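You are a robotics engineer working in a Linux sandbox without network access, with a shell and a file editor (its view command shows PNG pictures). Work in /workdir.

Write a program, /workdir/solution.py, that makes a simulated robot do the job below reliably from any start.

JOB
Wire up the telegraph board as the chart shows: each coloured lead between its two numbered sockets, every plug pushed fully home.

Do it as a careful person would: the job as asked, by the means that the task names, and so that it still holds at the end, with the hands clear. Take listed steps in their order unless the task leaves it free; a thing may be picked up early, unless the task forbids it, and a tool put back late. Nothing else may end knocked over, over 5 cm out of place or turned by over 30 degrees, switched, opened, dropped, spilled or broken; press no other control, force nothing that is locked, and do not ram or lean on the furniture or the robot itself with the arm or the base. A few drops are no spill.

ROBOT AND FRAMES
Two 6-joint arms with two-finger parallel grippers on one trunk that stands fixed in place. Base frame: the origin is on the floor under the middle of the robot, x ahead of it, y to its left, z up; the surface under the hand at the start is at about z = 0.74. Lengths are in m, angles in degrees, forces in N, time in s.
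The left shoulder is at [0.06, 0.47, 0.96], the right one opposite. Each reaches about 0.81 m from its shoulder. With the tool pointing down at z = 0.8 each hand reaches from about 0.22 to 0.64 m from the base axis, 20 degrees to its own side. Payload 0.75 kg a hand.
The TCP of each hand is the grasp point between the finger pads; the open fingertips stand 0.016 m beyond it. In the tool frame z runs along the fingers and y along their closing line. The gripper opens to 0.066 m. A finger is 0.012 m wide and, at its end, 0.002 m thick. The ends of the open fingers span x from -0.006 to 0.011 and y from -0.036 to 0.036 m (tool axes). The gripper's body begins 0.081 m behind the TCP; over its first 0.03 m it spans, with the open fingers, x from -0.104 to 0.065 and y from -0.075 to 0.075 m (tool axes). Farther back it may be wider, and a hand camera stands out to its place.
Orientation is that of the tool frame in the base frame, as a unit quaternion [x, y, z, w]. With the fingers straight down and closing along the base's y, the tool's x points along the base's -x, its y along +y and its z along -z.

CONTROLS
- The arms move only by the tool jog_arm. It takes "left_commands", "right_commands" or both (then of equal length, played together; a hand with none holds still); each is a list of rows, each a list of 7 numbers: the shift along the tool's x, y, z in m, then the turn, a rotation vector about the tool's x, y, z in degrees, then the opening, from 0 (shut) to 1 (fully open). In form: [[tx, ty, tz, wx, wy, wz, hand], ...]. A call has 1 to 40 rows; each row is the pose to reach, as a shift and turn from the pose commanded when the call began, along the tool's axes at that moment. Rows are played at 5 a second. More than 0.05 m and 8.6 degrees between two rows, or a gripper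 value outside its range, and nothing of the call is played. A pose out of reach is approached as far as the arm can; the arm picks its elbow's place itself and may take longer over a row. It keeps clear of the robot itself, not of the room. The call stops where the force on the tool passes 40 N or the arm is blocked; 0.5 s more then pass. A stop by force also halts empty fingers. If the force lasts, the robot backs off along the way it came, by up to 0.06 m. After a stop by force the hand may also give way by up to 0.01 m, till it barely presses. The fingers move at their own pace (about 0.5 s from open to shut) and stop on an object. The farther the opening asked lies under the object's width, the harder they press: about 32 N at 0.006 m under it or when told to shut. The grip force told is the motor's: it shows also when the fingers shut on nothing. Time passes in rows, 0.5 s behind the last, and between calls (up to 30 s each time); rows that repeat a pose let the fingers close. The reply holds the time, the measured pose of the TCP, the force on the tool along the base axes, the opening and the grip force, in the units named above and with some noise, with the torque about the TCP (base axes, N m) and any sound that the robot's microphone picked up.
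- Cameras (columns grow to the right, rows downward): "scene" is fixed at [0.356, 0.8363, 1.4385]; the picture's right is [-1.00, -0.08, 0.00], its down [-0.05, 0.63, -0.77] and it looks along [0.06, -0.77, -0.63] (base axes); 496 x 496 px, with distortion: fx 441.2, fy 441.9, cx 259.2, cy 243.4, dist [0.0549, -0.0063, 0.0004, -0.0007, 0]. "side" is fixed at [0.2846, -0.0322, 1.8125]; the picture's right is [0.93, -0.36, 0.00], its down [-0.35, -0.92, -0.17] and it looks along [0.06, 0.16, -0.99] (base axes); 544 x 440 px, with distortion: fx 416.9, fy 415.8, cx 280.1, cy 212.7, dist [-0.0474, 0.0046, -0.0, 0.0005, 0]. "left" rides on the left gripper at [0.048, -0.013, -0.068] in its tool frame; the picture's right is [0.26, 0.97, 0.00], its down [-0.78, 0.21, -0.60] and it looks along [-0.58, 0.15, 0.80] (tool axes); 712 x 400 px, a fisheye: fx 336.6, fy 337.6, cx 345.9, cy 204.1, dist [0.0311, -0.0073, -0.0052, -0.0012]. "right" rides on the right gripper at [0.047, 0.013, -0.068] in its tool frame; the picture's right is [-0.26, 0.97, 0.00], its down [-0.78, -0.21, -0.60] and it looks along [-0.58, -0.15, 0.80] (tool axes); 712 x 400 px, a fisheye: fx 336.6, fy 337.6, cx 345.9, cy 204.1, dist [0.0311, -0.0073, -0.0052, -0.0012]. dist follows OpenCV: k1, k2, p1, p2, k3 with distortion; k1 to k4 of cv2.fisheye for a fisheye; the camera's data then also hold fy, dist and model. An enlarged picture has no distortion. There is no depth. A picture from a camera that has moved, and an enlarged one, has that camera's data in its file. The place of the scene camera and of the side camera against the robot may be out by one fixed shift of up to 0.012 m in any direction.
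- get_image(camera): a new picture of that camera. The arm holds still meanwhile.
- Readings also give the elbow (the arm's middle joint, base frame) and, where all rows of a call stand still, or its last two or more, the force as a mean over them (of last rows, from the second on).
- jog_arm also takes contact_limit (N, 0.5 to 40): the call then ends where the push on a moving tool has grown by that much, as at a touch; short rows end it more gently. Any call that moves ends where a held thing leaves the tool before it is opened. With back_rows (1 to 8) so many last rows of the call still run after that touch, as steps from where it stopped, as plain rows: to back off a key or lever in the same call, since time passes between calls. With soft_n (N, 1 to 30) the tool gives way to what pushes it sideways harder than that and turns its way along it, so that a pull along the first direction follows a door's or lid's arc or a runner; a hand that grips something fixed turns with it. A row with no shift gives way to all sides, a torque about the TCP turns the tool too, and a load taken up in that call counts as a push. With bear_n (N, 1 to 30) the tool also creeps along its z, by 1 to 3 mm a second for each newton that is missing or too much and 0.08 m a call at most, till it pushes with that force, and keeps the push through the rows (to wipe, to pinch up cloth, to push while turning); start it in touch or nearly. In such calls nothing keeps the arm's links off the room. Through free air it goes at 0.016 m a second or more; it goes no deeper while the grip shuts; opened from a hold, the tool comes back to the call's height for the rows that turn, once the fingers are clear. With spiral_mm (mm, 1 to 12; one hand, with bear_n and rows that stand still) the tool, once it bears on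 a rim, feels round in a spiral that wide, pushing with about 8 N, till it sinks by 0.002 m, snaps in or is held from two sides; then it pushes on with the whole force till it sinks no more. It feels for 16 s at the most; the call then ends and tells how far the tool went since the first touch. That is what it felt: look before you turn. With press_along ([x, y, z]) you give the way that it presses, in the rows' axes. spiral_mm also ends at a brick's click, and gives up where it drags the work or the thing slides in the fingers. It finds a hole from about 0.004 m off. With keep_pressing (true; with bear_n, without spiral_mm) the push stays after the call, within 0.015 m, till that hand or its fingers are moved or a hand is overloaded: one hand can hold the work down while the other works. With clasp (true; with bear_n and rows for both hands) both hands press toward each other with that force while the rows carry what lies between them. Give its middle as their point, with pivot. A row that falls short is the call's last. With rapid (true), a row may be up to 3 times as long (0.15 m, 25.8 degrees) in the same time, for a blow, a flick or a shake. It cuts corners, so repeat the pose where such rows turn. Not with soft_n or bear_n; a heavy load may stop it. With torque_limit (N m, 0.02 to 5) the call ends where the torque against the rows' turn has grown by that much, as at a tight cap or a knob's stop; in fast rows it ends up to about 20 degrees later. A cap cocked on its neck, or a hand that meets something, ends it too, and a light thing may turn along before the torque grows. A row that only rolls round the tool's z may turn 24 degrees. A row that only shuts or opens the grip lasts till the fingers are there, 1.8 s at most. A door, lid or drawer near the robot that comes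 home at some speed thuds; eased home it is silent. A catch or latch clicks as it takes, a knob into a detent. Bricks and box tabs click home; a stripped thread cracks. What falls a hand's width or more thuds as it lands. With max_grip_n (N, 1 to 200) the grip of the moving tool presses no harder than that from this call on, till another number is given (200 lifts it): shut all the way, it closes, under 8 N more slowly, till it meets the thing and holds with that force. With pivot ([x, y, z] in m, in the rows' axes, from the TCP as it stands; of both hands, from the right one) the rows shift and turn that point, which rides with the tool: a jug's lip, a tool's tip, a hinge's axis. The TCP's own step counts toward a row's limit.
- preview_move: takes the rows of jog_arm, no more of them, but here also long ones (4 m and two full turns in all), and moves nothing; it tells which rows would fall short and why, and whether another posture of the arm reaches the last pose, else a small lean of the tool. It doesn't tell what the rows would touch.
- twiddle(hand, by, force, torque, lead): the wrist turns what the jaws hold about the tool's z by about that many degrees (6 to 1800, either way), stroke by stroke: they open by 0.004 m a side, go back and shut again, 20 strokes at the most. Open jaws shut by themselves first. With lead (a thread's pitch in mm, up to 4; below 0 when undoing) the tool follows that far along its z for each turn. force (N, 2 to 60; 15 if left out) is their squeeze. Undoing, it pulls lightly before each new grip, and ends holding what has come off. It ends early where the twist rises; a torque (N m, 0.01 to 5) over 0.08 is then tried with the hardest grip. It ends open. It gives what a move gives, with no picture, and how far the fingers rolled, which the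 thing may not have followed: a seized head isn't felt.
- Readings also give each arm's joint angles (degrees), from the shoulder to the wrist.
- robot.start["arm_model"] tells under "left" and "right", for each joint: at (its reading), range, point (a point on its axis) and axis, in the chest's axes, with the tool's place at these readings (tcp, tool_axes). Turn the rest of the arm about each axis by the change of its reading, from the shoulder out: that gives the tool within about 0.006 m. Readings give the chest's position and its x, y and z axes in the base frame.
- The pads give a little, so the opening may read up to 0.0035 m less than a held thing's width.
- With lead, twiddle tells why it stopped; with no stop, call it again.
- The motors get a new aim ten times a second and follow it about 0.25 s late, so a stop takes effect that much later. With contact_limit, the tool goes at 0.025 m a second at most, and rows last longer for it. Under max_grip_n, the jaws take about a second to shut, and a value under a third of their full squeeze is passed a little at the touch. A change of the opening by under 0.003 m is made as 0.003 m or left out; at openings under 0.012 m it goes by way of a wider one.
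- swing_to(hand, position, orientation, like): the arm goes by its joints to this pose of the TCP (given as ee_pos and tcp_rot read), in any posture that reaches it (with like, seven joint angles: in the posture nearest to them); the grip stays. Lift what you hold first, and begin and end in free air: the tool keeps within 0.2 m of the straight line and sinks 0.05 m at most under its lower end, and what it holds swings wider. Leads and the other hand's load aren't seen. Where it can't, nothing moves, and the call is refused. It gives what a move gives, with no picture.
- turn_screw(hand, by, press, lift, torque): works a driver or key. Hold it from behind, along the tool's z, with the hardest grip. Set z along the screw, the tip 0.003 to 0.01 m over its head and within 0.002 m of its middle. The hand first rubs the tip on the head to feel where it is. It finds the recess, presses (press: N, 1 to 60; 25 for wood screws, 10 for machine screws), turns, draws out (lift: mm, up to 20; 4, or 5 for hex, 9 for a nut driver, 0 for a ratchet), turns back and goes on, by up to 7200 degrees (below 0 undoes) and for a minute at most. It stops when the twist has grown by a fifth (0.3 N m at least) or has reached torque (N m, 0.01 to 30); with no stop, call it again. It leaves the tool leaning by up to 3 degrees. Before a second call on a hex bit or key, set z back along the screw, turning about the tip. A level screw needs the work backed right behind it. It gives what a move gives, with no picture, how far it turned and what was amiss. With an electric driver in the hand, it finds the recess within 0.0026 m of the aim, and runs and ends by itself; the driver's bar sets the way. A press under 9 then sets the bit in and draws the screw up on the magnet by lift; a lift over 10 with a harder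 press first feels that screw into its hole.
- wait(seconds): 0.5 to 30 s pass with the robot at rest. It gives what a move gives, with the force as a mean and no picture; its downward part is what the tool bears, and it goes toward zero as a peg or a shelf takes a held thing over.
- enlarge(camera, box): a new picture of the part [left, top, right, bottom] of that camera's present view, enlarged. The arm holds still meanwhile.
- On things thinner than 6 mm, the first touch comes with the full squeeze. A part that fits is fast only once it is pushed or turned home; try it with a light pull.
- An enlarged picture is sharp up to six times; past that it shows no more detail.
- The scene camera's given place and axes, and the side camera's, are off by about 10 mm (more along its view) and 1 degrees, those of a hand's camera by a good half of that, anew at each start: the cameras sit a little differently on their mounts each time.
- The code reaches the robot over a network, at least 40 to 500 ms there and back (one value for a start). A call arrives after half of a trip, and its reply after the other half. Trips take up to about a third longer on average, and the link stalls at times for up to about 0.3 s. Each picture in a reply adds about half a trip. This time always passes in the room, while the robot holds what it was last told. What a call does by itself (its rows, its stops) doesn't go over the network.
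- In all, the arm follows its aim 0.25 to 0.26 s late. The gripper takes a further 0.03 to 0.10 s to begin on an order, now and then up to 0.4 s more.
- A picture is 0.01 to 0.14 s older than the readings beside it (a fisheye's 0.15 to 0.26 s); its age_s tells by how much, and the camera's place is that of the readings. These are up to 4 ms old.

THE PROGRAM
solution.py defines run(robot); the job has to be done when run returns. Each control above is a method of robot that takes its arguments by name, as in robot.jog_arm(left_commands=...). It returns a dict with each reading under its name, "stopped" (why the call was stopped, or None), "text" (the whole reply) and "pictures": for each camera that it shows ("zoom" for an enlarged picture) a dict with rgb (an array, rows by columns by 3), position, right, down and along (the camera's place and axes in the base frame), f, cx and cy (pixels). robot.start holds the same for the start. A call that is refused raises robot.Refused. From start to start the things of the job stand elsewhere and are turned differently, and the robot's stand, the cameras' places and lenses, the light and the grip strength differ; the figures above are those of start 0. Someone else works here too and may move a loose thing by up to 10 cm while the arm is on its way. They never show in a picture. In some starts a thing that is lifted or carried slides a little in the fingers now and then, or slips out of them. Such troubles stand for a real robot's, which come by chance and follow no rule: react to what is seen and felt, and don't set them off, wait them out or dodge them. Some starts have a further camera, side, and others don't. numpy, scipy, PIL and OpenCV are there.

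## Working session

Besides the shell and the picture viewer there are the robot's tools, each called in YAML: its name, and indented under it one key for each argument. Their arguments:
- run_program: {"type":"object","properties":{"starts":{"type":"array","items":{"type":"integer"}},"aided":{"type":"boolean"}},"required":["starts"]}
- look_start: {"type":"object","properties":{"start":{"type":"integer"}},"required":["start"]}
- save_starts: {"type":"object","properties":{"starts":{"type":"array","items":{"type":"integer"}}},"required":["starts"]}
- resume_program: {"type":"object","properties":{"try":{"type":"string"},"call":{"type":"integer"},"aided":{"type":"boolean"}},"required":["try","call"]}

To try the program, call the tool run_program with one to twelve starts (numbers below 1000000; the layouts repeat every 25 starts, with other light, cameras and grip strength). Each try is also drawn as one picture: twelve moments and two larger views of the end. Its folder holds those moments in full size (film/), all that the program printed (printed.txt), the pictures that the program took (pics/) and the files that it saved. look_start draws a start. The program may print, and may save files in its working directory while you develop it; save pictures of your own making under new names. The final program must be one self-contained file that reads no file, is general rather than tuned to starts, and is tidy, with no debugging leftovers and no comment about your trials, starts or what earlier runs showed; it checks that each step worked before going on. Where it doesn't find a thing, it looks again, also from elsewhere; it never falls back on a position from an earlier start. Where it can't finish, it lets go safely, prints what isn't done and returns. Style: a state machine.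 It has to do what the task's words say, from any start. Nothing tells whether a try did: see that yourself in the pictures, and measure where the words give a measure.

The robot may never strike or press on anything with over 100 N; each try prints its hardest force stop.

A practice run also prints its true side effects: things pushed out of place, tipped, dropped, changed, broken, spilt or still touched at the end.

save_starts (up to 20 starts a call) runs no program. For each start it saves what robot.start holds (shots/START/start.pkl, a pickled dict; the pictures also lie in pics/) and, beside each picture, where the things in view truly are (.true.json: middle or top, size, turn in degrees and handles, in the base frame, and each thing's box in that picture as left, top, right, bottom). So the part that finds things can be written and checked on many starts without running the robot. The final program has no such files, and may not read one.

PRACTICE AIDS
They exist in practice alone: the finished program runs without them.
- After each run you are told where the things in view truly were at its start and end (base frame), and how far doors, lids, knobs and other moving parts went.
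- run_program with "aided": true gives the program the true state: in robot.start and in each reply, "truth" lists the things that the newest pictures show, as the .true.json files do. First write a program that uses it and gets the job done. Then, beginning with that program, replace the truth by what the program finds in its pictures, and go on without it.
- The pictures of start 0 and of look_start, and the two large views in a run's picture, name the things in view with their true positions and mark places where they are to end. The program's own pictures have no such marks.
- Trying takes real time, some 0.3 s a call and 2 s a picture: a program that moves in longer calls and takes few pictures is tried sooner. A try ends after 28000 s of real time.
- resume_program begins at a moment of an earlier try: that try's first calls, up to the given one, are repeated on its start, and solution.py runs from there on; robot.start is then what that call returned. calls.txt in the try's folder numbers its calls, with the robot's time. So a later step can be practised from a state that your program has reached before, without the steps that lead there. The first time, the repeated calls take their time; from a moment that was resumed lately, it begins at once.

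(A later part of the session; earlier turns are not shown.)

```bash
cd /workdir && cat src/d_plug.py
```

```text
# ---------------------------------------------------------------- plugs

# A plug's frame has its origin in the middle of the body's front face and its x along the pin.
PLUG_RADIUS, PIN_LENGTH, CORD_LENGTH = 0.0067, 0.0133, 0.33
PLUG_PROFILE = [(0.0, 0.005), (-0.0024, PLUG_RADIUS), (-0.0268, PLUG_RADIUS), (-0.0308, 0.0043)]
PLUG_MIDDLE, PIN_TIP, PLUG_TAIL = (np.array([x, 0.0, 0.0]) for x in (-0.015, PIN_LENGTH, -0.039))
PLUG_SKIN = np.array([(s, r * np.cos(a), r * np.sin(a)) for s, r in PLUG_PROFILE
                      for a in np.linspace(0, 2 * np.pi, 64, endpoint=False)])
PLUG_HULL = np.vstack([PLUG_SKIN[::4], PIN_TIP, PLUG_TAIL])
SLEEVE = np.vstack([PLUG_SKIN[-64::4] * [1, 0.9, 0.9], PLUG_SKIN[-64::4] * [1.3, 0.7, 0.7]])  # round the cord's end
TINTS = {"red": (0.66, 0.18, 0.16), "yellow": (0.51, 0.40, 0.09), "green": (0.20, 0.55, 0.25),
         "blue": (0.19, 0.28, 0.53), "white": (0.35, 0.33, 0.32)}


def pitched(degrees, back):
    """The change of a lying plug's pose that lifts one end (the cord's, if positive) and moves it back."""
    R = about([0, 1, 0], degrees)
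    return Pose(PLUG_MIDDLE - R @ PLUG_MIDDLE + [-back, 0, 0.012 * abs(R[2, 0])], R)


def near_body(plug, points, along, aside):
    """Whether points lie within these distances of a lying plug's middle."""
    return (np.abs(plug.inward(points) - PLUG_MIDDLE)[..., :2] < [along, aside]).all(-1)


def tint_of(ratio):
    return (ratio + 0.04) / (ratio.sum(-1, keepdims=True) + 0.12) - 1 / 3


def likeness(ratio, colour):
    """From 0 to 1, how much colours, given relative to a neutral grey, look like a lead's."""
    tint = tint_of(ratio)
    strength = np.linalg.norm(tint, axis=-1)
    if colour == "white":
        return ramp(strength, 0.09, 0.06) * ramp(ratio.mean(-1), 0.45, 0.7)
    own = np.array(TINTS[colour]) - 1 / 3
    along = tint @ unit(own)
    return ramp(along / np.linalg.norm(own), 0.2, 0.6) * ramp(along / (strength + 1e-6), 0.88, 0.95)


def outline(view, plug):
    """Points on the body's outline in the plug's frame, with their pixels and outward normals."""
    pixels = view.project(plug.outward(PLUG_SKIN))
    hull = cv2.convexHull(pixels.astype(np.float32), returnPoints=False)[:, 0]
    points, normals = [], []
    for a, b in zip(hull, np.roll(hull, -1)):
        count = int(np.linalg.norm(PLUG_SKIN[b] - PLUG_SKIN[a]) / 0.0009) + 1
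        dx, dy = unit(pixels[b] - pixels[a])
        normal = np.array([dy, -dx]) * np.sign(np.array([dy, -dx]) @ (pixels[a] - pixels.mean(0)))
        for part in (np.arange(count) + 0.5) / count:
            points.append(PLUG_SKIN[a] + part * (PLUG_SKIN[b] - PLUG_SKIN[a]))
            normals.append(normal)
    points = np.array(points)
    return points, view.project(plug.outward(points)), np.array(normals)


GLARE_DEPTH = 0.009
Edges = namedtuple("Edges", "points normals pixels strength usable")


def find_edges(view, plug, colour, reach):
    """For each point of a plug's outline, the best edge within reach of it."""
    points, pixels, normals = outline(view, plug)
    middle = plug.outward(PLUG_MIDDLE)
    aside = unit(np.cross(middle - view.camera.p, view.camera.R[:, 0]))
    scale = np.linalg.norm(view.project(middle + 0.001 * aside) - view.project(middle)) / 0.001
    pitch = max(0.5, 0.00008 * scale)
    count = int(max(reach * scale / pitch, 3))
    steps = np.arange(-count - 6 - int(GLARE_DEPTH * scale / pitch), count + 7) * pitch
    tangents = 2 * pitch * normals[:, ::-1] * [1, -1]
    lines = pixels[:, None] + steps[None, :, None] * normals[:, None]
    colours = np.mean([view.sample(lines + k * tangents[:, None]) for k in (-1, 0, 1)], 0)
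    like = likeness(colours / view.arm.grey, colour)
    # Glare washes the colour out toward the outline, so it counts as going on while it changes smoothly.
    rough = np.cumsum(0.5 * ramp(np.linalg.norm(colours - np.roll(colours, 4, 1), axis=-1), 22, 40) + 0.002, 1)
    inside = np.maximum(np.maximum.accumulate(like + rough, 1) - rough, 0)
    steps, colours, like, inside = steps[-2 * count - 13:], *(a[:, -2 * count - 13:] for a in (colours, like, inside))
    contrast = np.linalg.norm(colours[:, 8:-4] - colours[:, 4:-8], axis=-1)
    if colour == "white":
        worth = np.minimum(contrast, 12 + 0.15 * contrast) * like[:, :-12]
    else:
        bright = colours.sum(-1) + 1
        goes_on = like[:, 12:] * ramp(bright[:, 12:] / bright[:, :-12], 0.7, 0.9)
        worth = np.minimum(contrast, 25 + 0.15 * contrast) * inside[:, :-12] * (1 - 0.9 * goes_on)
    worth[:, 1:-1] *= (contrast[:, 1:-1] >= contrast[:, :-2]) & (contrast[:, 1:-1] > contrast[:, 2:])
    best = 1 + (worth * (1 - 0.3 * np.linspace(-1, 1, worth.shape[1]) ** 2))[:, 1:-1].argmax(1)
    rows = np.arange(len(best))
    offset = steps[best + 6] + pitch * peak_offset(*(contrast[rows, best + k] for k in (-1, 0, 1)))
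    usable = view.shows(plug.outward(points), 0.006) & ~view.behind(plug.outward(SLEEVE), plug.outward(points), 0)
    strength = ramp(worth[rows, best], 3, 15) * usable
    return Edges(points, normals / scale, pixels + offset[:, None] * normals, strength, usable)


def fit_plug(view, plug, colour, prior):
    """Fit a plug to its outline in a view. Returns it, and the share of the outline that agrees."""
    def changed(v):
        turn = spin([0, *v[3:]])
        return plug @ Pose(v[:3] + PLUG_MIDDLE - turn @ PLUG_MIDDLE, turn)

    def gaps(pose):
        return ((view.project(pose.outward(edges.points)) - edges.pixels) * edges.normals).sum(1)

    def misses(v):
        return np.r_[weights * gaps(changed(v)) / 0.0005, prior(changed(v)), v / [0.01, 0.01, 0.01, 0.5, 0.5]]

    for reach in (0.004, 0.003, 0.002, 0.001, 0.0006):
        edges = find_edges(view, plug, colour, reach)
        weights, v = edges.strength, np.zeros(5)
        for _ in range(3):
            v = least_squares(misses, v, x_scale=[0.001, 0.001, 0.001, 0.05, 0.05], max_nfev=3).x
            weights = edges.strength / (1 + (gaps(changed(v)) / (0.2 * reach)) ** 2) ** 0.75
        plug = changed(v)
    agree = (np.abs(gaps(plug)) < 0.0004) & (edges.strength > 0.2)
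    return plug, agree.sum() / max(edges.usable.sum(), 0.4 * len(agree))


def under_cord(view, plug, colour):
    """Whether another lead's cord runs over a plug. Glare, unlike a white cord, keeps some of the plug's tint."""
    top = plug.outward(patch(np.linspace(-0.024, -0.004, 21), np.linspace(-0.004, 0.004, 9), 0.004))
    ratio = view.sample(view.project(top)) / view.arm.grey
    likes = {other: likeness(ratio, other) for other in TINTS}
    likes["white"] *= tint_of(ratio) @ unit(np.array(TINTS[colour]) - 1 / 3) < 0.03
    return any((likes[other] * view.shows(top)).mean() > 0.08 for other in TINTS if other != colour)


# ---------------------------------------------------------------- the table

def plug_templates(cell, half):
    """For each heading, weights that score a lying plug's body, its free rim and its cord's end."""
    u, v = np.mgrid[-half:half + 1, -half:half + 1] * cell
    templates = {}
    for heading in range(-180, 180, 10):
        c, s, _ = level(heading)
        along, aside = u * c + v * s + PLUG_MIDDLE[0], np.abs(v * c - u * s)

        def zone(back, front, width):
            return (along > back) & (along < front) & (aside < width)

        rim = zone(-0.042, 0.012, 0.013) & ~zone(-0.035, 0.005, 0.009) & ~zone(-1, -0.03, 0.005)
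        zones = zone(-0.029, -0.002, 0.0048), rim, zone(-0.045, -0.033, 0.002), zone(0.004, 0.016, 0.002)
        templates[heading] = sum(weight * z / z.sum() for weight, z in zip((1, -0.6, 0.3, -0.3), zones))
    return templates


class Table:
    """What the hand cameras have seen of the table in front of the board."""

    CELL, HALF = 0.001, 34
    CORNER, SIZE = np.array([0.2, -0.45, 0.0]), (420, 1100)

    def __init__(self, board):
        self.board = board
        self.templates = plug_templates(self.CELL, self.HALF)
        self.clutter = np.full(self.SIZE, 0.2, np.float32)
        self.last_seen = {colour: [] for colour in TINTS}
        self.plugs = []  # all loose plugs of the newest survey

    def cells(self, points):
        return np.moveaxis((points - self.CORNER)[..., :2] / self.CELL, -1, 0)

    def clutter_at(self, points):
        return ndimage.map_coordinates(self.clutter, self.cells(points), order=1, cval=1.0)

    def window(self, around, radius):
        return tuple(slice(max(0, int(middle - radius / self.CELL)), min(size, int(middle + radius / self.CELL)))
                     for middle, size in zip(self.cells(around), self.SIZE))

    def overhead(self, view, window, height, seated):
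        """A window of the table as from above: its points, their colours and which of them are seen."""
        i, j = np.mgrid[window]
        points = self.CORNER + np.stack([i * self.CELL, j * self.CELL, 0 * i + self.board.table + height], -1)
        seen = view.shows(points, 0.02) & (self.board.face.inward(points)[..., 0] < -0.006)
        for index in seated:
            seen &= ~view.behind(self.board.socket(index).outward(PLUG_HULL), points, 0.02)
        rgb = view.sample(view.project(points))
        if seen.sum() < 500:
            return points, np.ones_like(rgb), np.zeros_like(seen)
        grey = np.median(rgb[seen], 0)
        filled = np.where(seen[..., None], rgb, grey).astype(np.uint8)
        background = cv2.resize(cv2.medianBlur(filled[::3, ::3].copy(), 17), seen.shape[::-1])
        return points, rgb / np.maximum(background, 1), seen

    def survey(self, view, around, radius, colours, seated):
        """Note the clutter around a point, and return the loose plugs there: {colour: [pose]}."""
        view.arm.grey = table_grey(view)
        window = self.window(around, radius)
        _, ratio, seen = self.overhead(view, window, 0.002, seated)
        busy = np.maximum(ramp(np.linalg.norm(tint_of(ratio), axis=-1), 0.04, 0.09), ramp(ratio.mean(-1), 1.1, 1.2))
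        self.clutter[window][seen] = busy[seen]
        points, ratio, seen = self.overhead(view, window, PLUG_RADIUS, seated)
        found, self.plugs = {}, []
        for colour in colours:
            like = likeness(ratio, colour) * seen
            if colour == "white":
                like *= ramp(ratio.mean(-1), 1.02, 1.15)
            plugs = self.refine(view, self.candidates(points, like), colour)
            self.plugs += plugs
            found[colour] = [plug for plug in plugs
                             if view.shows(plug.outward(np.linspace(1.15 * PLUG_TAIL, PIN_TIP, 7))).all()]
            places = [plug.outward(PLUG_MIDDLE) for plug in plugs]
            self.last_seen[colour] = places + [
                old for old in self.last_seen[colour]
                if (np.abs(old - around).max() > radius - 0.03 or not view.shows(old, 0.1))
                and all(np.linalg.norm(old - place) > 0.02 for place in places)]
        return found

    def strays(self, view, plug, colour):
        """The points around a plug, in its frame, where a close picture shows some other lead."""
        points, ratio, seen = self.overhead(view, self.window(plug.outward(PLUG_MIDDLE), 0.06), PLUG_RADIUS, ())
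        likes = {other: likeness(ratio, other) for other in TINTS}
        likes["white"] *= ramp(ratio.mean(-1), 1.1, 1.2)
        foreign = np.max([likes[other] for other in TINTS if other != colour], 0) * seen
        return plug.inward(points[ndimage.uniform_filter(foreign, 3) > 0.6])

    def candidates(self, points, like):
        """Rough poses of the plugs in a map of likeness."""
        like = like.astype(np.float32)
        thick = cv2.blur(like, (7, 7)) > 0.72
        if not thick.any():
            return []
        i, j = np.nonzero(thick)
        part = np.s_[max(i.min() - self.HALF, 0):i.max() + self.HALF, max(j.min() - self.HALF, 0):j.max() + self.HALF]
        scores = np.array([cv2.filter2D(like[part], -1, template, borderType=cv2.BORDER_CONSTANT)
                           for template in self.templates.values()])
        score, poses = scores.max(0) * thick[part], []
        while score.max() > 0.62 and len(poses) < 4:
            cell = np.unravel_index(score.argmax(), score.shape)
            R = about(UP, list(self.templates)[scores[:, cell[0], cell[1]].argmax()])
            poses.append(Pose(points[part][cell] - R @ PLUG_MIDDLE, R))
            score[near_body(poses[-1], points[part], 0.028, 0.009)] = 0
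        return poses

    def refine(self, view, guesses, colour):
        """The exact poses of those lying plugs that the picture bears out."""
        def lying(plug):
            return [(plug.outward(PLUG_MIDDLE)[2] - self.board.table - PLUG_RADIUS) / 0.001, plug.R[2, 0] / 0.015]

        def propped(plug):
            height = plug.outward(PLUG_MIDDLE)[2] - self.board.table - PLUG_RADIUS
            return [(height - 0.012 * abs(plug.R[2, 0])) / 0.002, plug.R[2, 0] / 0.15]

        def fit(guess):
            flat = fit_plug(view, guess, colour, lying)
            if flat[1] > 0.78 or not close:
                return flat
            tilted = max((fit_plug(view, guess @ pitched(pitch, back), colour, propped)
                          for pitch in (15, -12) for back in (0, 0.005)), key=lambda fit: fit[1])
            return tilted if tilted[1] > flat[1] + 0.12 else flat

        plugs, close = [], view.lens.k is None
        for plug, agreement in sorted(map(fit, guesses), key=lambda fit: -fit[1]):
            if (agreement > (0.65 if colour == "white" else 0.52 if close else 0.44)
                    and not any(near_body(other, plug.outward(PLUG_MIDDLE), 0.038, 0.009) for other in plugs)):
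                plugs.append(plug)
        return plugs
```

```bash
cd /workdir && cat src/f_plan.py
```

```text
# ---------------------------------------------------------------- planning

GRASP_WIDTH, VIEW_WIDTH = 0.028, 0.05
GRIP_POINT = np.array([-0.0145, 0.0, 0.0])  # on the plug's axis
PAD_END = np.array([FINGER_MIDDLE, 0.0, FINGER_END])
HOVER, CARRY_HEIGHT, STANDOFF = 0.04, 0.07, PIN_LENGTH + 0.02
HANGING_HEIGHT = CORD_LENGTH + 0.11  # of a plug whose whole lead hangs clear of the table
TILTS = (22, 28, 18, 35)

# A pinch is a place along a plug, with the opening that the fingers come down with. A plug that is
# hemmed in is taken by its cord's end or its pin, and only to be laid down in a free spot.
Pinch = namedtuple("Pinch", "part x opening cost")
PINCHES = [Pinch("body", GRIP_POINT[0] - back, opening, 40 * back + 30 * (GRASP_WIDTH - opening))
           for back in (0, 0.003, 0.006, 0.009) for opening in (GRASP_WIDTH, 0.023, 0.019)]
PINCHES += [Pinch("cord", -0.04, 0.018, 1.2), Pinch("cord", -0.04, 0.012, 1.6),
            Pinch("pin", 0.012, 0.014, 1.4), Pinch("pin", 0.012, 0.01, 1.7)]
# With a turn of 180 the hand faces the plug's cord.
Grip = namedtuple("Grip", "arm tilt lean turn pinch", defaults=[PINCHES[0]])
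Plan = namedtuple("Plan", "cost plug grip socket spot")  # to a socket, or else to a spot on the table


def grasp_pose(grip, plug):
    """The tool's pose around a lying plug, with the fingertips just off the table."""
    R = attitude(heading_of(plug.R[:, 0]) + grip.turn, grip.tilt, grip.lean)
    lowest = ((both_fingers(FINGERTIP, grip.pinch.opening) - PAD_END) @ R[2]).min()
    depth = (0.0005 - PLUG_RADIUS - lowest) / R[2, 2]
    return Pose(plug.outward([grip.pinch.x, 0, 0]) + depth * R[:, 2] - R @ PAD_END, R)


def drawn_back(tool, distance):
    return tool.shifted(-distance * tool.R[:, 2])


def squeezed(held):
    """A plug's pose in the tool's frame once the pads have centred it and lined it up."""
    x, y = unit(held.R[:, 0] * [1, 0, 1]), np.array([0.0, 1.0, 0.0])
    R = np.stack([x, y, np.cross(x, y)], 1)
    return Pose(held.outward(GRIP_POINT) * [1, 0, 1] - R @ GRIP_POINT, R)


def usual_hold(tilt):
    plug = Pose(np.zeros(3), np.eye(3))
    return squeezed(grasp_pose(Grip(None, tilt, 0, 0), plug).inverse())


def socket_pose(socket, held, lean, gap, rise=0.0, aside=0.0):
    """The tool's pose that has a held plug in line with a socket, a gap short of home."""
    return socket @ Pose([-gap, aside, rise], about([1, 0, 0], lean)) @ held.inverse()


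def peek(arm, held, socket, lean):
    """How far aside a held plug should wait before a socket for the camera to see enough of the ring."""
    def cost(aside):
        tool, ring = socket_pose(socket, held, lean, STANDOFF, aside=aside), socket.outward(RING_RADIUS * SPOKES)
        sight = Sight(arm, tool, arm.lens)
        seen = sight.shows(ring, 0.016) & ~sight.behind((tool @ held).outward(PLUG_HULL), ring, 0.02)
        return 12 * abs(aside) - min(seen.mean(), 0.5)

    return min(np.linspace(-0.012, 0.012, 9), key=cost)


class Planner:
    """Chooses hands, grips and places by what the arms can reach and what is in the way."""

    def __init__(self, board, table):
        self.board, self.table = board, table
        self.approaches = {}

    def vantage(self, arm, target, distance, tilts=(-5, 5, -15, 15, 25, 35), sight=PAD_END):
        """A pose whose camera sees a target from this distance, in line with a point of the tool."""
        for tilt, heading in itertools.product(tilts, (0, -20, -40, -60)):
            R = attitude(heading * arm.side, tilt)
            pose = Pose(target - R @ (arm.mount.p + distance * unit(sight - arm.mount.p)), R)
            if arm.ease(pose) > 0.3 and self.board.clearance(pose, FULL_OPENING) > 0.02:
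                return pose
        return None

    def approach(self, arm, held, index):
        """The cost of bringing a held plug to a socket, and the lean to do it with."""
        options = [(np.inf, 0)]
        for lean in range(-25, 26, 5):
            poses = [socket_pose(self.board.socket(index), held, lean, *where)
                     for where in ((0, 0), (-0.012, 0), (0.06, 0.033))]
            ease = min(map(arm.ease, poses))
            if ease > 0.1 and self.board.clearance(poses[0], GRASP_WIDTH) > 0.004:
                options.append((3 * (1 - ease) ** 2 + (lean / 20) ** 2, lean))
        return min(options)

    def usual_approach(self, arm, tilt, index):
        if (arm, tilt, index) not in self.approaches:
            self.approaches[arm, tilt, index] = self.approach(arm, usual_hold(tilt), index)
        return self.approaches[arm, tilt, index]

    def grip_cost(self, grip, plug, least_ease=0.12):
        tool = grasp_pose(grip, plug)
        ease = grip.arm.ease(tool)
        if ease < least_ease or grip.arm.ease(drawn_back(tool, HOVER)) < least_ease:
            return np.inf
        if self.board.clearance(tool, grip.pinch.opening) < 0.004:
            return np.inf
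        return 1.5 * (1 - ease) ** 2 + 0.03 * abs(grip.tilt - TILTS[0]) + 0.12 * abs(grip.lean) + grip.turn / 180

    def clutter_cost(self, plug, pinch=PINCHES[0]):
        """How much lies where the fingers would come down and shut beside a plug; other plugs count most."""
        along, aside = pinch.x + np.linspace(-0.007, 0.007, 8), np.arange(0.0085, pinch.opening / 2 + 0.004, 0.001)
        cost = 0.0
        for side in (-1, 1):
            zone = plug.outward(patch(along, side * aside))
            cost += np.sort(self.table.clutter_at(zone)[1:], axis=None)[-5:].sum() / 5
            cost += 2 * any(near_body(other, zone, 0.016, PLUG_RADIUS).any() for other in self.table.plugs
                            if np.linalg.norm(other.outward(PLUG_MIDDLE) - plug.outward(PLUG_MIDDLE)) > 0.007)
        return cost

    def best_pinch(self, grip, plug, strays, failures):
        """The grip with the pinch that has most room, catches no other lead, and has failed least."""
        def crowding(back, front, aside):
            return min(1.0, ((strays[:, 0] > back) & (strays[:, 0] < front) & (np.abs(strays[:, 1]) < aside)).sum() / 25)

        def cost(pinch):
            if pinch.part == "body":
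                risk = 2 * crowding(pinch.x - 0.01, pinch.x + 0.007, pinch.opening / 2) + crowding(-0.03, 0, 0.004)
            else:
                risk = 5 * crowding(pinch.x - 0.01, pinch.x + 0.013, pinch.opening / 2)
            return (self.grip_cost(grip._replace(pinch=pinch), plug, 0) + self.clutter_cost(plug, pinch)
                    + risk + pinch.cost + failures[pinch.part])

        return grip._replace(pinch=min(PINCHES, key=cost))

    def aloft(self, arm, x, y, height):
        """A pose from which a held lead hangs down over this place before the board, or as near as the arm gets."""
        R = attitude(-40 * arm.side, 45)
        point = self.board.face.outward([x, y, height - SOCKET_HEIGHT]) + 0.055 * level(-40 * arm.side)
        poses = (Pose(point + [0, arm.side * more, 0] - R @ PAD_END, R) for more in np.arange(0, 0.4, 0.01))
        return next(pose for pose in poses if arm.ease(pose) > 0.2)

    def goal_of(self, plan):
        """How far along the board a plan takes its plug."""
        return self.board.face.inward(plan.spot.p)[1] if plan.spot else SOCKET_ROW[plan.socket]

    def landing(self, plan, sockets):
        """A clear place for a lead's free plug, near its socket, while the held one goes on as planned."""
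        goal, own = self.goal_of(plan), next(SOCKET_ROW[index] for index in sockets if index != plan.socket)
        bed = patch(np.arange(-0.035, 0.035, 0.003), np.arange(-0.025, 0.026, 0.003))

        def cost(place):
            y = self.board.face.inward(place)[1]
            return (5 * self.table.clutter_at(place + bed).mean() + 2 * ((y - goal) * (own - goal) < 0)
                    + 3 * abs(y - own) + 10 * max(0.0, 0.09 - abs(y - goal), abs(y - goal) - 0.2))

        places = self.board.face.outward([[-0.125, y, PLUG_RADIUS - SOCKET_HEIGHT] for y in np.arange(-0.36, 0.37, 0.01)])
        return min(places[plan.grip.arm.side * places[:, 1] > 0], key=cost)

    def airing(self, plan, landing):
        """Poses that draw a lead up until it hangs free, and poses that lay it down from its free plug on."""
        arm, goal = plan.grip.arm, self.goal_of(plan)
        start, y = self.board.face.inward([plan.plug.p, landing])[:, 1]
        rise = [self.aloft(arm, -0.15, start, height) for height in (0.2, 0.32, HANGING_HEIGHT)]
        return rise, [self.aloft(arm, x, y + part * (goal - y), height) for x, part, height in (
            (-0.11, 0, HANGING_HEIGHT), (-0.12, 0, 0.35), (-0.22, 0.15, 0.26), (-0.22, 0.7, 0.16))]

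    def direct(self, plug, sockets, leans=(0, -5, 5, -10, 10)):
        """The best plan that takes a plug straight to one of these sockets, or None."""
        plans = []
        for arm, tilt in itertools.product(self.board.arms, TILTS):
            cost, index = min((self.usual_approach(arm, tilt, index)[0], index) for index in sockets)
            if cost < np.inf:
                grips = [Grip(arm, tilt, lean, 0) for lean in leans]
                plans += [Plan(cost + self.grip_cost(grip, plug), plug, grip, index, None) for grip in grips]
        return cheapest(plans)

    def onward_cost(self, spot, plug, sockets):
        """The cost of taking a plug on from a spot, where its cord may turn it aside or back as it was."""
        costs = []
        for R in (spot.R, about(UP, 45) @ spot.R, about(UP, -45) @ spot.R, about(UP, heading_of(plug.R[:, 0]))):
            plan = self.direct(Pose(spot.outward(PLUG_TAIL) - R @ PLUG_TAIL, R), sockets, leans=(0,))
            if not (plan or costs):
                return 12 + 20 * abs(spot.p[1])
            costs.append(plan.cost if plan else 3)
        return np.mean(costs)

    def relay(self, plug, sockets, anchor, grips=None):
        """The best plan that lays a plug down where it can be taken to one of these sockets, or None."""
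        if grips is None:
            grips = itertools.starmap(Grip, itertools.product(
                self.board.arms, (*TILTS, 8), (0, -5, 5, -10, 10, -15, 15), (0, 180)))
            grips = sorted(((self.grip_cost(grip, plug), grip) for grip in grips), key=lambda pair: pair[0])
            grips = [pair for pair in grips if pair[0] < np.inf][:10]
        bed = patch(np.arange(-0.045, 0.02, 0.003), np.arange(-0.015, 0.016, 0.003))
        spots = []
        for x, y, heading in itertools.product(np.arange(-0.21, -0.07, 0.02), np.arange(-0.4, 0.41, 0.02),
                                               (-30, 0, 30, heading_of(plug.R[:, 0]))):
            R = about(UP, heading)
            spot = Pose(self.board.face.outward([x, y, PLUG_RADIUS - SOCKET_HEIGHT]) - R @ PLUG_MIDDLE, R)
            if anchor is None or np.linalg.norm(spot.outward(PLUG_TAIL) - anchor) < CORD_LENGTH - 0.06:
                spots.append((2 * self.clutter_cost(spot) + 10 * self.table.clutter_at(spot.outward(bed)).mean()
                              + 2 * np.linalg.norm(spot.p - plug.p) + abs(heading) / 200 + 10 * max(0, -0.18 - x), spot))
        best = None
        for cost, spot in sorted(spots, key=lambda pair: pair[0]):
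            if best and cost >= best.cost:
                break
            plan = cheapest(Plan(cost + own + self.grip_cost(grip, spot), plug, grip, None, spot) for own, grip in grips)
            if plan and not (best and plan.cost >= best.cost):
                plan = plan._replace(cost=plan.cost + self.onward_cost(spot, plug, sockets))
                best = cheapest(filter(None, [best, plan]))
        return best


def cheapest(plans):
    return min((plan for plan in plans if plan.cost < np.inf), key=lambda plan: plan.cost, default=None)
```

```bash
cd /workdir && sed -n 1,300p src/g_job.py
```

```text
# ---------------------------------------------------------------- the job

LEAD_ORDER = ("white", "green", "blue", "yellow", "red")
# After so many setbacks a lead is left for later, is pulled out and laid anew, or is given up.
PUT_OFF, LAY_ANEW, GIVE_UP = 4, 8, 24
# What is tried, one after the other, whenever a pin stops in its socket: the force in N, and how far
# the plug is rocked to the side and up.
EFFORTS = ((9, 0, 0), (14, 0, 0), (18, 0, 0), (20, 0, 1.5), (20, 0, -1.5), (20, 1.5, 0), (20, -1.5, 0),
           (24, 0, 0), (27, 0, 0), (27, 0, 1), (27, 0, -1), (27, 0, 0))

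# outlook: a pose of the hand that shows the plug; drag: the force that friction alone shows on the way in
Seat = namedtuple("Seat", "plan socket outlook drag")


class Job:
    """The state machine. Each state is a method that returns the next state, or None at the end."""

    def __init__(self, robot):
        self.link = Link(robot)
        self.arms = [Arm(self.link, hand) for hand in HANDS]
        self.board = Board(self.arms)
        self.table = Table(self.board)
        self.planner = Planner(self.board, self.table)
        self.arm = None  # the arm at work; the other one is parked
        self.wiring = []  # each socket's colour
        self.seated = {}  # a Seat for each socket that has a plug in it
        self.home = set()  # those of them whose plug is pushed fully home
        self.colour = self.plan = self.held = self.socket = None
        self.uppermost = None  # the lead that was last drawn free and laid on top of the others
        self.setbacks = Counter()  # for each lead
        self.fresh_starts = Counter()  # how often each lead was pulled out for its setbacks
        self.failures = Counter()  # of the pinches on the plug at hand
        self.inspections = 0

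    def run(self):
        state = self.calibrate
        while state:
            try:
                state = state()
            except Trouble as trouble:
                print(f"{state.__name__}: {trouble}")
                self.setbacks[self.colour] += 1
                if state == self.finish:
                    break
                state = self.finish if self.setbacks[self.colour] > GIVE_UP + 2 * PUT_OFF else self.recover
        self.report()

    # states

    def calibrate(self):
        """Find the board, and fit each arm and its camera to views of the sockets and the fingers."""
        for arm in self.arms:
            if arm in self.board.finger_maps:
                continue
            self.use(arm)
            arm.opening = 1.0
            views = [self.first_sight(arm)]
            for depth, y, z, heading, tilt, lean in (
                    (0.17, 0.10, 0.90, -25, 30, 10), (0.10, 0.06, 0.83, 20, 35, 0), (0.09, 0.18, 0.84, -30, 12, -15),
                    (0.18, 0.22, 0.86, -5, 30, 15), (0.10, 0.30, 0.84, -40, 22, 0), (0.09, 0.27, 0.86, 15, 20, 15),
                    (0.14, 0.15, 0.95, -60, 15, 0), (0.14, 0.12, 0.88, 45, 20, -10), (0.06, 0.17, 0.81, 0, 22, 0)):
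                pose = Pose([self.board.face.p[0] - depth, arm.side * (y - 0.03) + 0.03, z],
                            attitude(self.board.heading + arm.side * heading, tilt, arm.side * lean))
                if arm.ease(pose) > 0 and self.board.clearance(pose, FULL_OPENING) > 0.012:
                    arm.move(pose, pause=2)
                    views.append(arm.look())
                    if self.board.note_sockets(views[-1]):
                        self.board.fit()
            self.board.note_fingers(views)
            if self.board.fit() > 2:
                self.board.forget()
                raise Trouble("the views of the board do not agree")
        return self.study_chart

    def study_chart(self):
        for arm in sorted(self.arms, key=lambda arm: arm is not self.arm):
            for y, sight, distance in itertools.product((0.05, -0.03, 0.12), (0.02, 0.0), (0.5, 0.58)):
                plane = self.board.face @ Pose([0.26, y, 0.12], np.eye(3))
                pose = self.planner.vantage(arm, plane.p, distance, (55, 45, 35), PAD_END + [sight, 0, 0])
                if pose:
                    self.use(arm).opening = 1.0
                    arm.move(pose, pause=2)
                    self.wiring = read_chart(arm.look(), plane)
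                    if self.wiring:
                        return self.choose_lead
        raise Trouble("the chart could not be read")

    def choose_lead(self):
        """Take the leads in their order, but put off one that gives much trouble, or begin it anew."""
        for self.colour in sorted(LEAD_ORDER, key=lambda colour: self.setbacks[colour] // PUT_OFF):
            if not self.free_sockets() or self.setbacks[self.colour] >= GIVE_UP:
                continue
            if self.seated_ends() and self.setbacks[self.colour] // LAY_ANEW > self.fresh_starts[self.colour]:
                self.fresh_starts[self.colour] += 1
                self.visit(self.seated_ends()[0])
                return self.pull_out
            return self.find_plug
        self.colour = None
        return self.inspect

    def find_plug(self):
        """Look for a loose plug of the lead, where one was seen last and then everywhere, and plan its way."""
        for place in self.search_places():
            plugs = self.look_at(place)
            if not plugs:
                continue
            self.plan = self.make_plan(plugs)
            if self.plan and self.plan.spot:
                self.look_at(self.plan.spot.outward(PLUG_MIDDLE), self.plan.grip.arm)
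                self.plan = self.make_plan(plugs)
            if self.plan and self.buried():
                self.look_at(self.planner.landing(self.plan, self.free_sockets()), self.plan.grip.arm)
            if self.plan:
                return self.pick_up
        self.setbacks[self.colour] += PUT_OFF - 1
        raise Trouble(f"no {self.colour} plug was found within reach")

    def pick_up(self):
        """Look at the plug from close above, choose where to pinch it, and lift it."""
        grip = self.plan.grip
        arm, plug = self.use(grip.arm), self.plan.plug
        arm.opening = VIEW_WIDTH / FULL_OPENING
        for _ in range(3):
            tool, middle = grasp_pose(grip, plug), plug.outward(PLUG_MIDDLE)
            arm.move(drawn_back(tool, HOVER + 0.03), drawn_back(tool, HOVER), pause=1)
            view = arm.look_closely(middle, 0.1)
            plugs = self.survey(view, middle, 0.06)
            if not plugs:
                raise Trouble("the plug is not under the hand")
            plug = min(plugs, key=lambda other: np.linalg.norm(other.outward(PLUG_MIDDLE) - middle))
            if self.planner.grip_cost(grip, plug, least_ease=0) == np.inf:
                return self.replan(plug)
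            wanted = grasp_pose(grip, plug)
            if (np.linalg.norm(drawn_back(wanted, HOVER).p - arm.pose.p) < 0.012
                    and angle_between(wanted.R[:, 1], arm.pose.R[:, 1]) < 5):
                break
        else:
            raise Trouble("the hand does not get in line with the plug")
        grip = self.planner.best_pinch(grip, plug, self.table.strays(view, plug, self.colour), self.failures)
        self.plan = self.plan._replace(grip=grip, plug=plug)
        if grip.pinch.part != "body":
            self.plan = self.plan_lay_down(plug)
        self.failures[grip.pinch.part] += 1
        arm.opening = grip.pinch.opening / FULL_OPENING
        sunk = self.board.table + PLUG_RADIUS - plug.outward([grip.pinch.x, 0, 0])[2]
        self.lower(grasp_pose(grip, plug).shifted(UP * max(0.0, sunk - 0.001)))
        self.grasp(plug)
        self.lift()
        return self.examine if grip.pinch.part == "body" else self.lay_down

    def examine(self):
        """See how the lifted plug sits in the fingers; if badly, or with another cord on it, put it back."""
        view, plug = self.measure_hold()
        if not plug or under_cord(view, plug, self.colour) and self.failures["body"] < 3:
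            self.setbacks[self.colour] += 0.5
            self.plan = self.plan._replace(spot=self.plan.plug)
            return self.lay_down
        self.failures.clear()
        return self.draw_free if self.buried() else self.lay_down if self.plan.spot else self.insert

    def draw_free(self):
        """Raise the lead until it hangs clear of all others, then lay its other end down on top of them."""
        landing = self.planner.landing(self.plan, self.free_sockets())
        rise, descent = self.planner.airing(self.plan, landing)
        for pose in rise:
            self.arm.move(pose, step=0.02)
            self.check_hold()
        self.arm.move(descent[0], step=0.02, pause=5)
        self.arm.move(*descent[1:], step=0.015)
        self.uppermost = self.colour
        self.table.last_seen[self.colour] = [landing]
        return self.lay_down if self.plan.spot else self.insert

    def lay_down(self):
        arm, tool = self.arm, grasp_pose(self.plan.grip, self.plan.spot)
        arm.move(tool.shifted(UP * (CARRY_HEIGHT - PLUG_RADIUS)))
        self.lower(tool, 0.025)
        self.let_go()
        self.table.last_seen[self.colour].insert(0, self.plan.spot.outward(PLUG_MIDDLE))
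        self.setbacks[self.colour] += 0.5
        return self.choose_lead

    def insert(self):
        """Bring the plug before its socket, measure both in one picture and push; if it jams, aim anew."""
        arm, index = self.arm, self.plan.socket
        self.socket, lean = self.board.socket(index), self.planner.approach(arm, self.held, index)[1]
        arm.move(socket_pose(self.socket, self.held, lean, STANDOFF + 0.027, CARRY_HEIGHT - SOCKET_HEIGHT))
        for y, z in ((0, 0), (0, 0), (0, 1.5), (0, -1.5), (1.5, 0), (-1.5, 0), (0, 3), (0, -3)):
            self.line_up(lean)
            aim = np.array([0, y, z]) / 1000
            drag = self.steer_in(aim)
            if self.push(drag, EFFORTS):
                self.seated[index] = Seat(self.plan, self.socket, drawn_back(arm.pose, HOVER), drag)
                self.let_go()
                return self.confirm
        raise Trouble(f"the pin does not find socket {index + 1}")

    def confirm(self):
        """Check that the plug is home, by its snap and in a picture; if it is not, take it again and push on."""
        index = self.plan.socket
        for attempt in range(4):
            snapped, plug = index in self.home, self.plug_in(index)
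            gap = -plug.p[0] if plug else 0.0 if snapped else 0.004
            if gap < ((0.0011, 0.0017) if snapped else (-np.inf, 0.0008))[attempt > 0]:
                self.home.add(index)
                return self.choose_lead
            if gap > 0.0025:
                self.home.discard(index)
            if attempt < 3:
                self.take_seated(gap)
                self.push(self.seated[index].drag, EFFORTS[1:3] + EFFORTS[7:8] if index in self.home else EFFORTS[1:])
                self.let_go()
        self.home.discard(index)
        self.setbacks[self.colour] += PUT_OFF
        return self.pull_out if self.setbacks[self.colour] < GIVE_UP else self.choose_lead

    def pull_out(self):
        """Draw a plug from its socket again, to put it down or to lay its whole lead anew."""
        arm, index, way = self.arm, self.plan.socket, self.socket.R[:, 0]
        plug = self.plug_in(index)
        self.take_seated(-plug.p[0] if plug else 0.0)
        for force in (10, 14, 18, 22, 26, 30, 30, 30):
            arm.press(self.held.p, -self.seated[index].drag - force * way)
            if self.tip()[0] < 0 or not self.holding():
                break
        arm.relax()
        if self.tip()[0] >= 0 or not self.holding():
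            self.let_go()
            raise Trouble(f"the plug does not come out of socket {index + 1}")
        del self.seated[index]
        self.home.discard(index)
        self.uppermost = None
        self.lift()
        self.plan = self.plan._replace(grip=self.plan.grip._replace(pinch=PINCHES[0]))
        if self.buried():
            return self.draw_free
        self.plan = self.plan_lay_down(arm.pose @ self.held)
        return self.lay_down

    def inspect(self):
        """Look at every plug once more, as the later leads may have pulled at it."""
        self.inspections += 1
        for index in sorted(self.seated, key=lambda index: (self.seated[index].plan.grip.arm is not self.arm, index)):
            self.visit(index)
            plug = self.plug_in(index)
            if plug.p[0] < -0.0025 if plug else self.link.sounds["pop"]:
                self.home.discard(index)
            if index not in self.home and self.setbacks[self.wiring[index]] < GIVE_UP and self.inspections <= 8:
                self.colour = self.wiring[index]
                return self.confirm
        return self.finish

    def recover(self):
        """Get the hand clear, and put down what it still holds."""
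        arm = self.arm
        if self.holding():
            arm.relax()
            if (arm.pose @ self.held).p[2] > self.board.table + 0.02:
                arm.move(arm.pose.shifted(-0.02 * self.board.face.R[:, 0]), step=0.01)
            self.lift()
            self.plan = self.plan_lay_down(arm.pose @ self.held)
            return self.lay_down
        if arm:
            self.let_go()
        if len(self.board.finger_maps) < 2 or not self.wiring:
            return self.calibrate if self.setbacks[None] < 3 else self.finish
        return self.choose_lead

    def finish(self):
        if self.held:
            self.let_go()
        self.use(None)

    def report(self):
        if not self.wiring:
            print("Not done: no lead is wired, as the board or the chart was not found.")
        for index, colour in enumerate(self.wiring or []):
            if index not in self.home:
                print(f"Not done: the {colour} plug is not home in socket {index + 1}.")

    # looking

    def first_sight(self, arm):
        """Look for the row of sockets from afar, from one place after another."""
        for x, z, heading, tilt in ((0.32, 0.97, 0, 32), (0.32, 0.97, 8, 24), (0.30, 1.0, -8, 38),
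                                    (0.27, 1.02, 15, 30), (0.27, 1.02, -15, 22), (0.27, 0.94, 0, 42)):
            pose = Pose([x, 0.04 + 0.08 * arm.side, z], attitude(heading, tilt))
            if arm.ease(pose) > 0:
                arm.move(pose, pause=2)
                view = arm.look()
                arm.grey = table_grey(view)
                if self.board.note_sockets(view):
                    self.board.fit()
                    return view
        raise Trouble(f"the {arm.hand} camera does not find the board")

    def free_sockets(self):
        return [index for index, colour in enumerate(self.wiring) if colour == self.colour and index not in self.seated]
```

```bash
cd /workdir && sed -n 300,600p src/g_job.py
```

```text
        return [index for index, colour in enumerate(self.wiring) if colour == self.colour and index not in self.seated]

    def seated_ends(self):
        return [index for index in self.seated if self.wiring[index] == self.colour]

    def anchor(self):
        """Where the cord leaves the lead's seated plug, if one is seated."""
        return next((self.board.socket(index).outward(PLUG_TAIL) for index in self.seated_ends()), None)

    def buried(self):
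        """Whether the lead is loose at both ends and may still lie under another or be hooked round it."""
        return self.uppermost != self.colour and self.anchor() is None

    def search_places(self):
        anchor = self.anchor()
        known = list(self.table.last_seen[self.colour])
        grid = [self.board.face.outward([x, y, PLUG_RADIUS - SOCKET_HEIGHT])
                for x in (-0.1, -0.19) for y in np.arange(-0.42, 0.43, 0.105)]
        if anchor is not None:
            known = [anchor + capped(place - anchor, CORD_LENGTH) for place in known]
            grid = [place for place in grid if np.linalg.norm(place - anchor) < CORD_LENGTH + 0.08]
        start = known[0] if known else self.arm.pose.p
        pending = known + sorted(grid, key=lambda place: np.linalg.norm(place - start) - place[0])
        visited = []
        while pending:
            visited.append(pending.pop(0))
            yield visited[-1]
            pending = [place for place in self.table.last_seen[self.colour] + pending
                       if all(np.linalg.norm(place - other) > 0.04 for other in visited)]

    def look_at(self, place, arm=None):
        """Survey the table around a place; returns the lead's loose plugs there."""
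        arm = arm or max(self.arms, key=lambda arm: arm.side * place[1] + 0.1 * (arm is self.arm))
        pose = self.planner.vantage(arm, place, 0.25)
        if not pose:
            return []
        self.use(arm).opening = 1.0
        arm.move(pose, pause=1)
        return self.survey(arm.look(), place, 0.18)

    def survey(self, view, place, radius):
        colours = {colour for index, colour in enumerate(self.wiring) if index not in self.seated}
        return self.table.survey(view, place, radius, colours, self.seated)[self.colour]

    def make_plan(self, plugs):
        """Choose a plug and its way. The left plug goes to the left socket, so that the cord makes no loop."""
        plans = []
        for plug in plugs:
            sockets, middle = self.free_sockets(), plug.outward(PLUG_MIDDLE)
            partners = [place for place in self.table.last_seen[self.colour] if np.linalg.norm(place - middle) > 0.01]
            if partners and len(sockets) > 1:
                sockets = sockets[:1] if plug.inward(partners[0])[1] < 0 else sockets[1:]
            plan = self.planner.direct(plug, sockets)
            plans.append((self.planner.clutter_cost(plug) + (plan.cost if plan else 5), plug, sockets, plan))
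        for _, plug, sockets, plan in sorted(plans, key=lambda entry: entry[0]):
            plan = plan or self.planner.relay(plug, sockets, self.anchor())
            if plan:
                return plan
        return None

    def replan(self, plug):
        """Plan again for a plug that turns out to lie otherwise than it seemed from afar."""
        self.setbacks[self.colour] += 0.5
        self.plan = self.make_plan([plug])
        if not self.plan or self.setbacks[self.colour] >= GIVE_UP:
            raise Trouble("no hand can take the plug as it lies")
        return self.pick_up

    def plan_lay_down(self, plug):
        """Keep the grip, and find a free spot for the plug; failing that, it goes back to where it lay."""
        return (self.planner.relay(plug, self.free_sockets(), self.anchor(), [(0.0, self.plan.grip)])
                or self.plan._replace(spot=self.plan.plug))

    def measure_hold(self):
        """Measure the plug in the fingers, where it may have slid; returns the view, and the plug if it shows."""
        arm, fits = self.arm, []
        self.check_hold()
        view = arm.look_closely((arm.pose @ self.held).outward(0.2 * PIN_TIP), 0.085)

        def between_pads(plug):
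            now = view.tool.inverse() @ plug
            shift = now.outward(GRIP_POINT) - expected.outward(GRIP_POINT)
            return [*(shift / [0.002, 0.0003, 0.002]), *(expected.R.T @ now.R[:, 0])[1:] / [0.01, 0.05]]

        for slide in (0, 0.005, -0.005, 0.01, -0.01, 0.015):
            expected = self.held @ Pose([slide, 0, 0], np.eye(3))
            fits.append(fit_plug(view, view.tool @ expected, self.colour, between_pads))
            if fits[-1][1] > 0.86:
                break
        plug, agreement = max(fits, key=lambda fit: fit[1])
        if agreement < 0.66:
            return view, None
        self.held = squeezed(view.tool.inverse() @ plug)
        return view, plug

    def plug_in(self, index):
        """Look at a socket; returns its plug in the socket's frame, or None if the picture shows none."""
        view = self.arm.look_closely(self.socket.outward(PLUG_MIDDLE), 0.085)
        socket = self.socket = fit_ring(view, self.socket, self.socket.outward(PLUG_HULL)) or self.socket

        def in_socket(plug):
            return [*socket.inward(plug.p)[1:] / 0.0001, *(socket.R.T @ plug.R[:, 0])[1:] / 0.03]

        fits = [fit_plug(view, socket @ Pose([-gap, 0, 0], np.eye(3)), self.wiring[index], in_socket)
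                for gap in (0, 0.005, 0.01)]
        plug, agreement = max(fits, key=lambda fit: fit[1])
        return socket.inverse() @ plug if agreement > 0.62 else None

    # moving

    def use(self, arm):
        """Make an arm the one at work, and park the other."""
        for other in self.arms:
            if other is not arm and self.arm in (other, None):
                here = other.pose
                other.move(here.shifted(UP * max(0.0, 0.86 - here.p[2])),
                           Pose([0.33, other.side * 0.45, 1.0], attitude(0, 0)))
        self.arm = arm
        return arm

    def visit(self, index):
        """Go back to a seated plug, with the open hand where its camera shows it."""
        self.plan, self.socket, outlook, _ = self.seated[index]
        arm = self.use(self.plan.grip.arm)
        arm.opening = VIEW_WIDTH / FULL_OPENING
        arm.move(arm.pose.shifted(0.02 * UP), outlook.shifted(0.02 * UP), outlook, pause=1)

    def take_seated(self, gap):
        """Shut the fingers on a plug that is this far from home in its socket."""
        arm, index, held = self.arm, self.plan.socket, usual_hold(self.plan.grip.tilt)
        tool = socket_pose(self.socket, held, self.planner.approach(arm, held, index)[1], gap + 0.003)
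        arm.opening = GRASP_WIDTH / FULL_OPENING
        arm.move(drawn_back(tool, HOVER))
        self.lower(tool)
        arm.set_fingers(0)
        if arm.width < 0.008:
            del self.seated[index]
            self.home.discard(index)
            raise Trouble(f"the plug has left socket {index + 1}")
        self.held = squeezed(arm.pose.inverse() @ self.socket @ Pose([-gap, 0, 0], np.eye(3)))

    def lower(self, tool, leeway=0.0045):
        """Go along the fingers to a pose, in small steps at the end, and stop at a touch."""
        arm, way, goal = self.arm, tool.R[:, 2], tool.outward(PAD_END)
        arm.move(drawn_back(tool, 0.028), drawn_back(tool, 0.018), step=0.015)
        miss, idle, waits = goal - arm.pose.outward(PAD_END), arm.force[2], 0
        for _ in range(11):
            left = way @ miss
            if left < 0.0007 or idle - arm.force[2] > (3 if left < 0.003 else 7):
                break
            step = min(left, 0.006)
            if 0.012 < left < 0.02 and np.linalg.norm(miss - left * way) > 0.0017 and waits < 3:
                step, waits = 0.0007, waits + 1
            arm.creep(PAD_END, goal, way, step)
            miss = goal - arm.pose.outward(PAD_END)
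            if left < 0.002 and way @ miss > 0.7 * left:
                break
        if idle - arm.force[2] > 2.5:
            arm.relax()
        if way @ miss > leeway:
            raise Trouble("something is in the fingers' way")

    def grasp(self, plug):
        """Shut the fingers on a plug. If they catch a cord beside it too, shut them again higher up."""
        arm = self.arm
        arm.set_fingers(0)
        if arm.width > 0.0126:
            arm.set_fingers(0.021)
            arm.settle(arm.pose.shifted(0.0035 * UP), 0.001)
            arm.set_fingers(0)
        if arm.width > 0.013 or arm.width < 0.0095 and self.plan.grip.pinch.part == "body":
            raise Trouble(f"the fingers shut to {1000 * arm.width:.1f} mm, which is not a plug")
        self.held = squeezed(arm.pose.inverse() @ plug)

    def holding(self):
        return self.held is not None and (self.arm.width > 0.008 or self.plan.grip.pinch.part != "body")

    def check_hold(self):
        if not self.holding():
            raise Trouble("the plug has left the fingers")

    def lift(self):
        """Draw the held plug's pin out from under any cord, then raise it, without stretching its own cord."""
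        arm, anchor, plug = self.arm, self.anchor(), self.arm.pose @ self.held
        tail = plug.outward(PLUG_TAIL)
        goal = self.board.face.inward(tail - 0.03 * plug.R[:, 0])
        goal = self.board.face.outward([min(goal[0], -0.09), goal[1], CARRY_HEIGHT - SOCKET_HEIGHT])
        if anchor is not None:
            goal = anchor + capped(goal - anchor, CORD_LENGTH - 0.04)
        path = [arm.pose.shifted(shift) for shift in (0.004 * UP, 0.008 * UP - 0.028 * plug.R[:, 0], goal - tail)]
        if min(map(arm.ease, path)) < 0 or self.board.clearance(path[1], arm.width) < 0.004:
            path = [arm.pose.shifted(UP * (goal - tail)[2])]
        arm.move(*path, step=0.02)
        self.check_hold()

    def line_up(self, lean):
        """Stop the held plug before its socket, measure the two, and put the pin in line with the hole."""
        arm = self.arm
        for _ in range(3):
            aside = peek(arm, self.held, self.socket, lean)
            way_in = [socket_pose(self.socket, self.held, lean, STANDOFF + more, aside=aside) for more in (0.018, 0)]
            arm.move(*way_in, step=0.012, pause=1)
            arm.settle(way_in[-1], 0.004)
            view, plug = self.measure_hold()
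            if not plug:
                raise Trouble("the plug does not sit in the fingers as it should")
            self.socket = fit_ring(view, self.socket, plug.outward(PLUG_HULL)) or self.socket
            if (angle_between(arm.pose.R @ self.held.R[:, 0], self.socket.R[:, 0]) < 4
                    and np.linalg.norm(self.tip()[1:] - [aside, 0]) < 0.006):
                break
        if self.board.clearance(socket_pose(self.socket, self.held, lean, 0.006), arm.width) < 0.001:
            raise Trouble("the plug is held too near its pin")
        if abs(self.tip()[1]) > 0.005:
            arm.move(socket_pose(self.socket, self.held, lean, STANDOFF - 0.002))

    def tip(self):
        """Where the held plug's pin ends, in the socket's frame."""
        return self.socket.inward((self.arm.pose @ self.held).outward(PIN_TIP))

    def alignment(self, side=0.0, up=0.0):
        """A step of the turn that puts the held plug in line with its socket, or so many degrees off."""
        miss = np.cross(self.arm.pose.R @ self.held.R[:, 0], self.socket.R @ [1, np.radians(side), np.radians(up)])
        return 0.8 * capped(miss, 0.05) * (np.linalg.norm(miss) > np.radians(0.4))

    def steer_in(self, aim):
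        """Steer the pin to a point of the socket, until it meets resistance; returns the force read before that."""
        arm, way, forces, waits = self.arm, self.socket.R[:, 0], [], 0
        for _ in range(20):
            depth, *aside = self.tip() - aim
            if depth < -0.003 or not forces:
                forces.append(arm.force)
            drag = np.mean(forces[-3:], 0)
            if depth > 0.004 or depth > -0.003 and way @ (arm.force - drag) > 4:
                break
            step = np.clip(-0.4 * depth, 0.003, 0.006)
            if -0.006 < depth < -0.0015 and np.linalg.norm(aside) > (0.0008 if waits < 4 else 0.002):
                if waits == 7:
                    raise Trouble("something pulls the plug aside")
                step, waits = 0.0007 * (waits < 3), waits + 1
            arm.creep(self.held.outward(PIN_TIP), self.socket.outward(aim), way, step, self.alignment() * (depth < -0.007))
        return drag

    def push(self, drag, efforts):
        """Press the plug on until it snaps home or the efforts are spent; False if it jams outside."""
        arm, way, snaps = self.arm, self.socket.R[:, 0], self.link.sounds["snap"]
        start, effort = self.tip(), 0
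        try:
            for _ in range(20):
                force, *rock = efforts[effort]
                before = self.tip()[0]
                arm.press(self.held.p, drag + force * way, self.alignment(*rock))
                depth, *aside = self.tip() - start * [0, 1, 1]
                effort += depth - before < 0.0015
                if (self.link.sounds["snap"] > snaps or effort >= min(len(efforts), 3 if depth < 0.003 else 7 if depth < 0.0045 else 99)
                        or depth > PIN_LENGTH + 0.004 or np.linalg.norm(aside) > 0.005
                        or self.board.clearance(arm.pose, arm.width) < 0.0005):
                    break
            if self.link.sounds["snap"] > snaps and self.board.clearance(arm.pose, arm.width) > 0.003:
                arm.press(self.held.p, drag + max(force + 3, 16) * way, self.alignment())
            arm.relax()
        except Trouble:
            self.check_hold()
        if self.link.sounds["snap"] > snaps:
            self.home.add(self.plan.socket)
        return self.plan.socket in self.home or self.tip()[0] > 0.0045

    def let_go(self):
        arm = self.arm
        if arm.opening == 0:
            arm.set_fingers(0.026)
        self.held = None
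        arm.move(drawn_back(arm.pose, HOVER), step=0.015, pause=1)


def run(robot):
    Job(robot).run()
```

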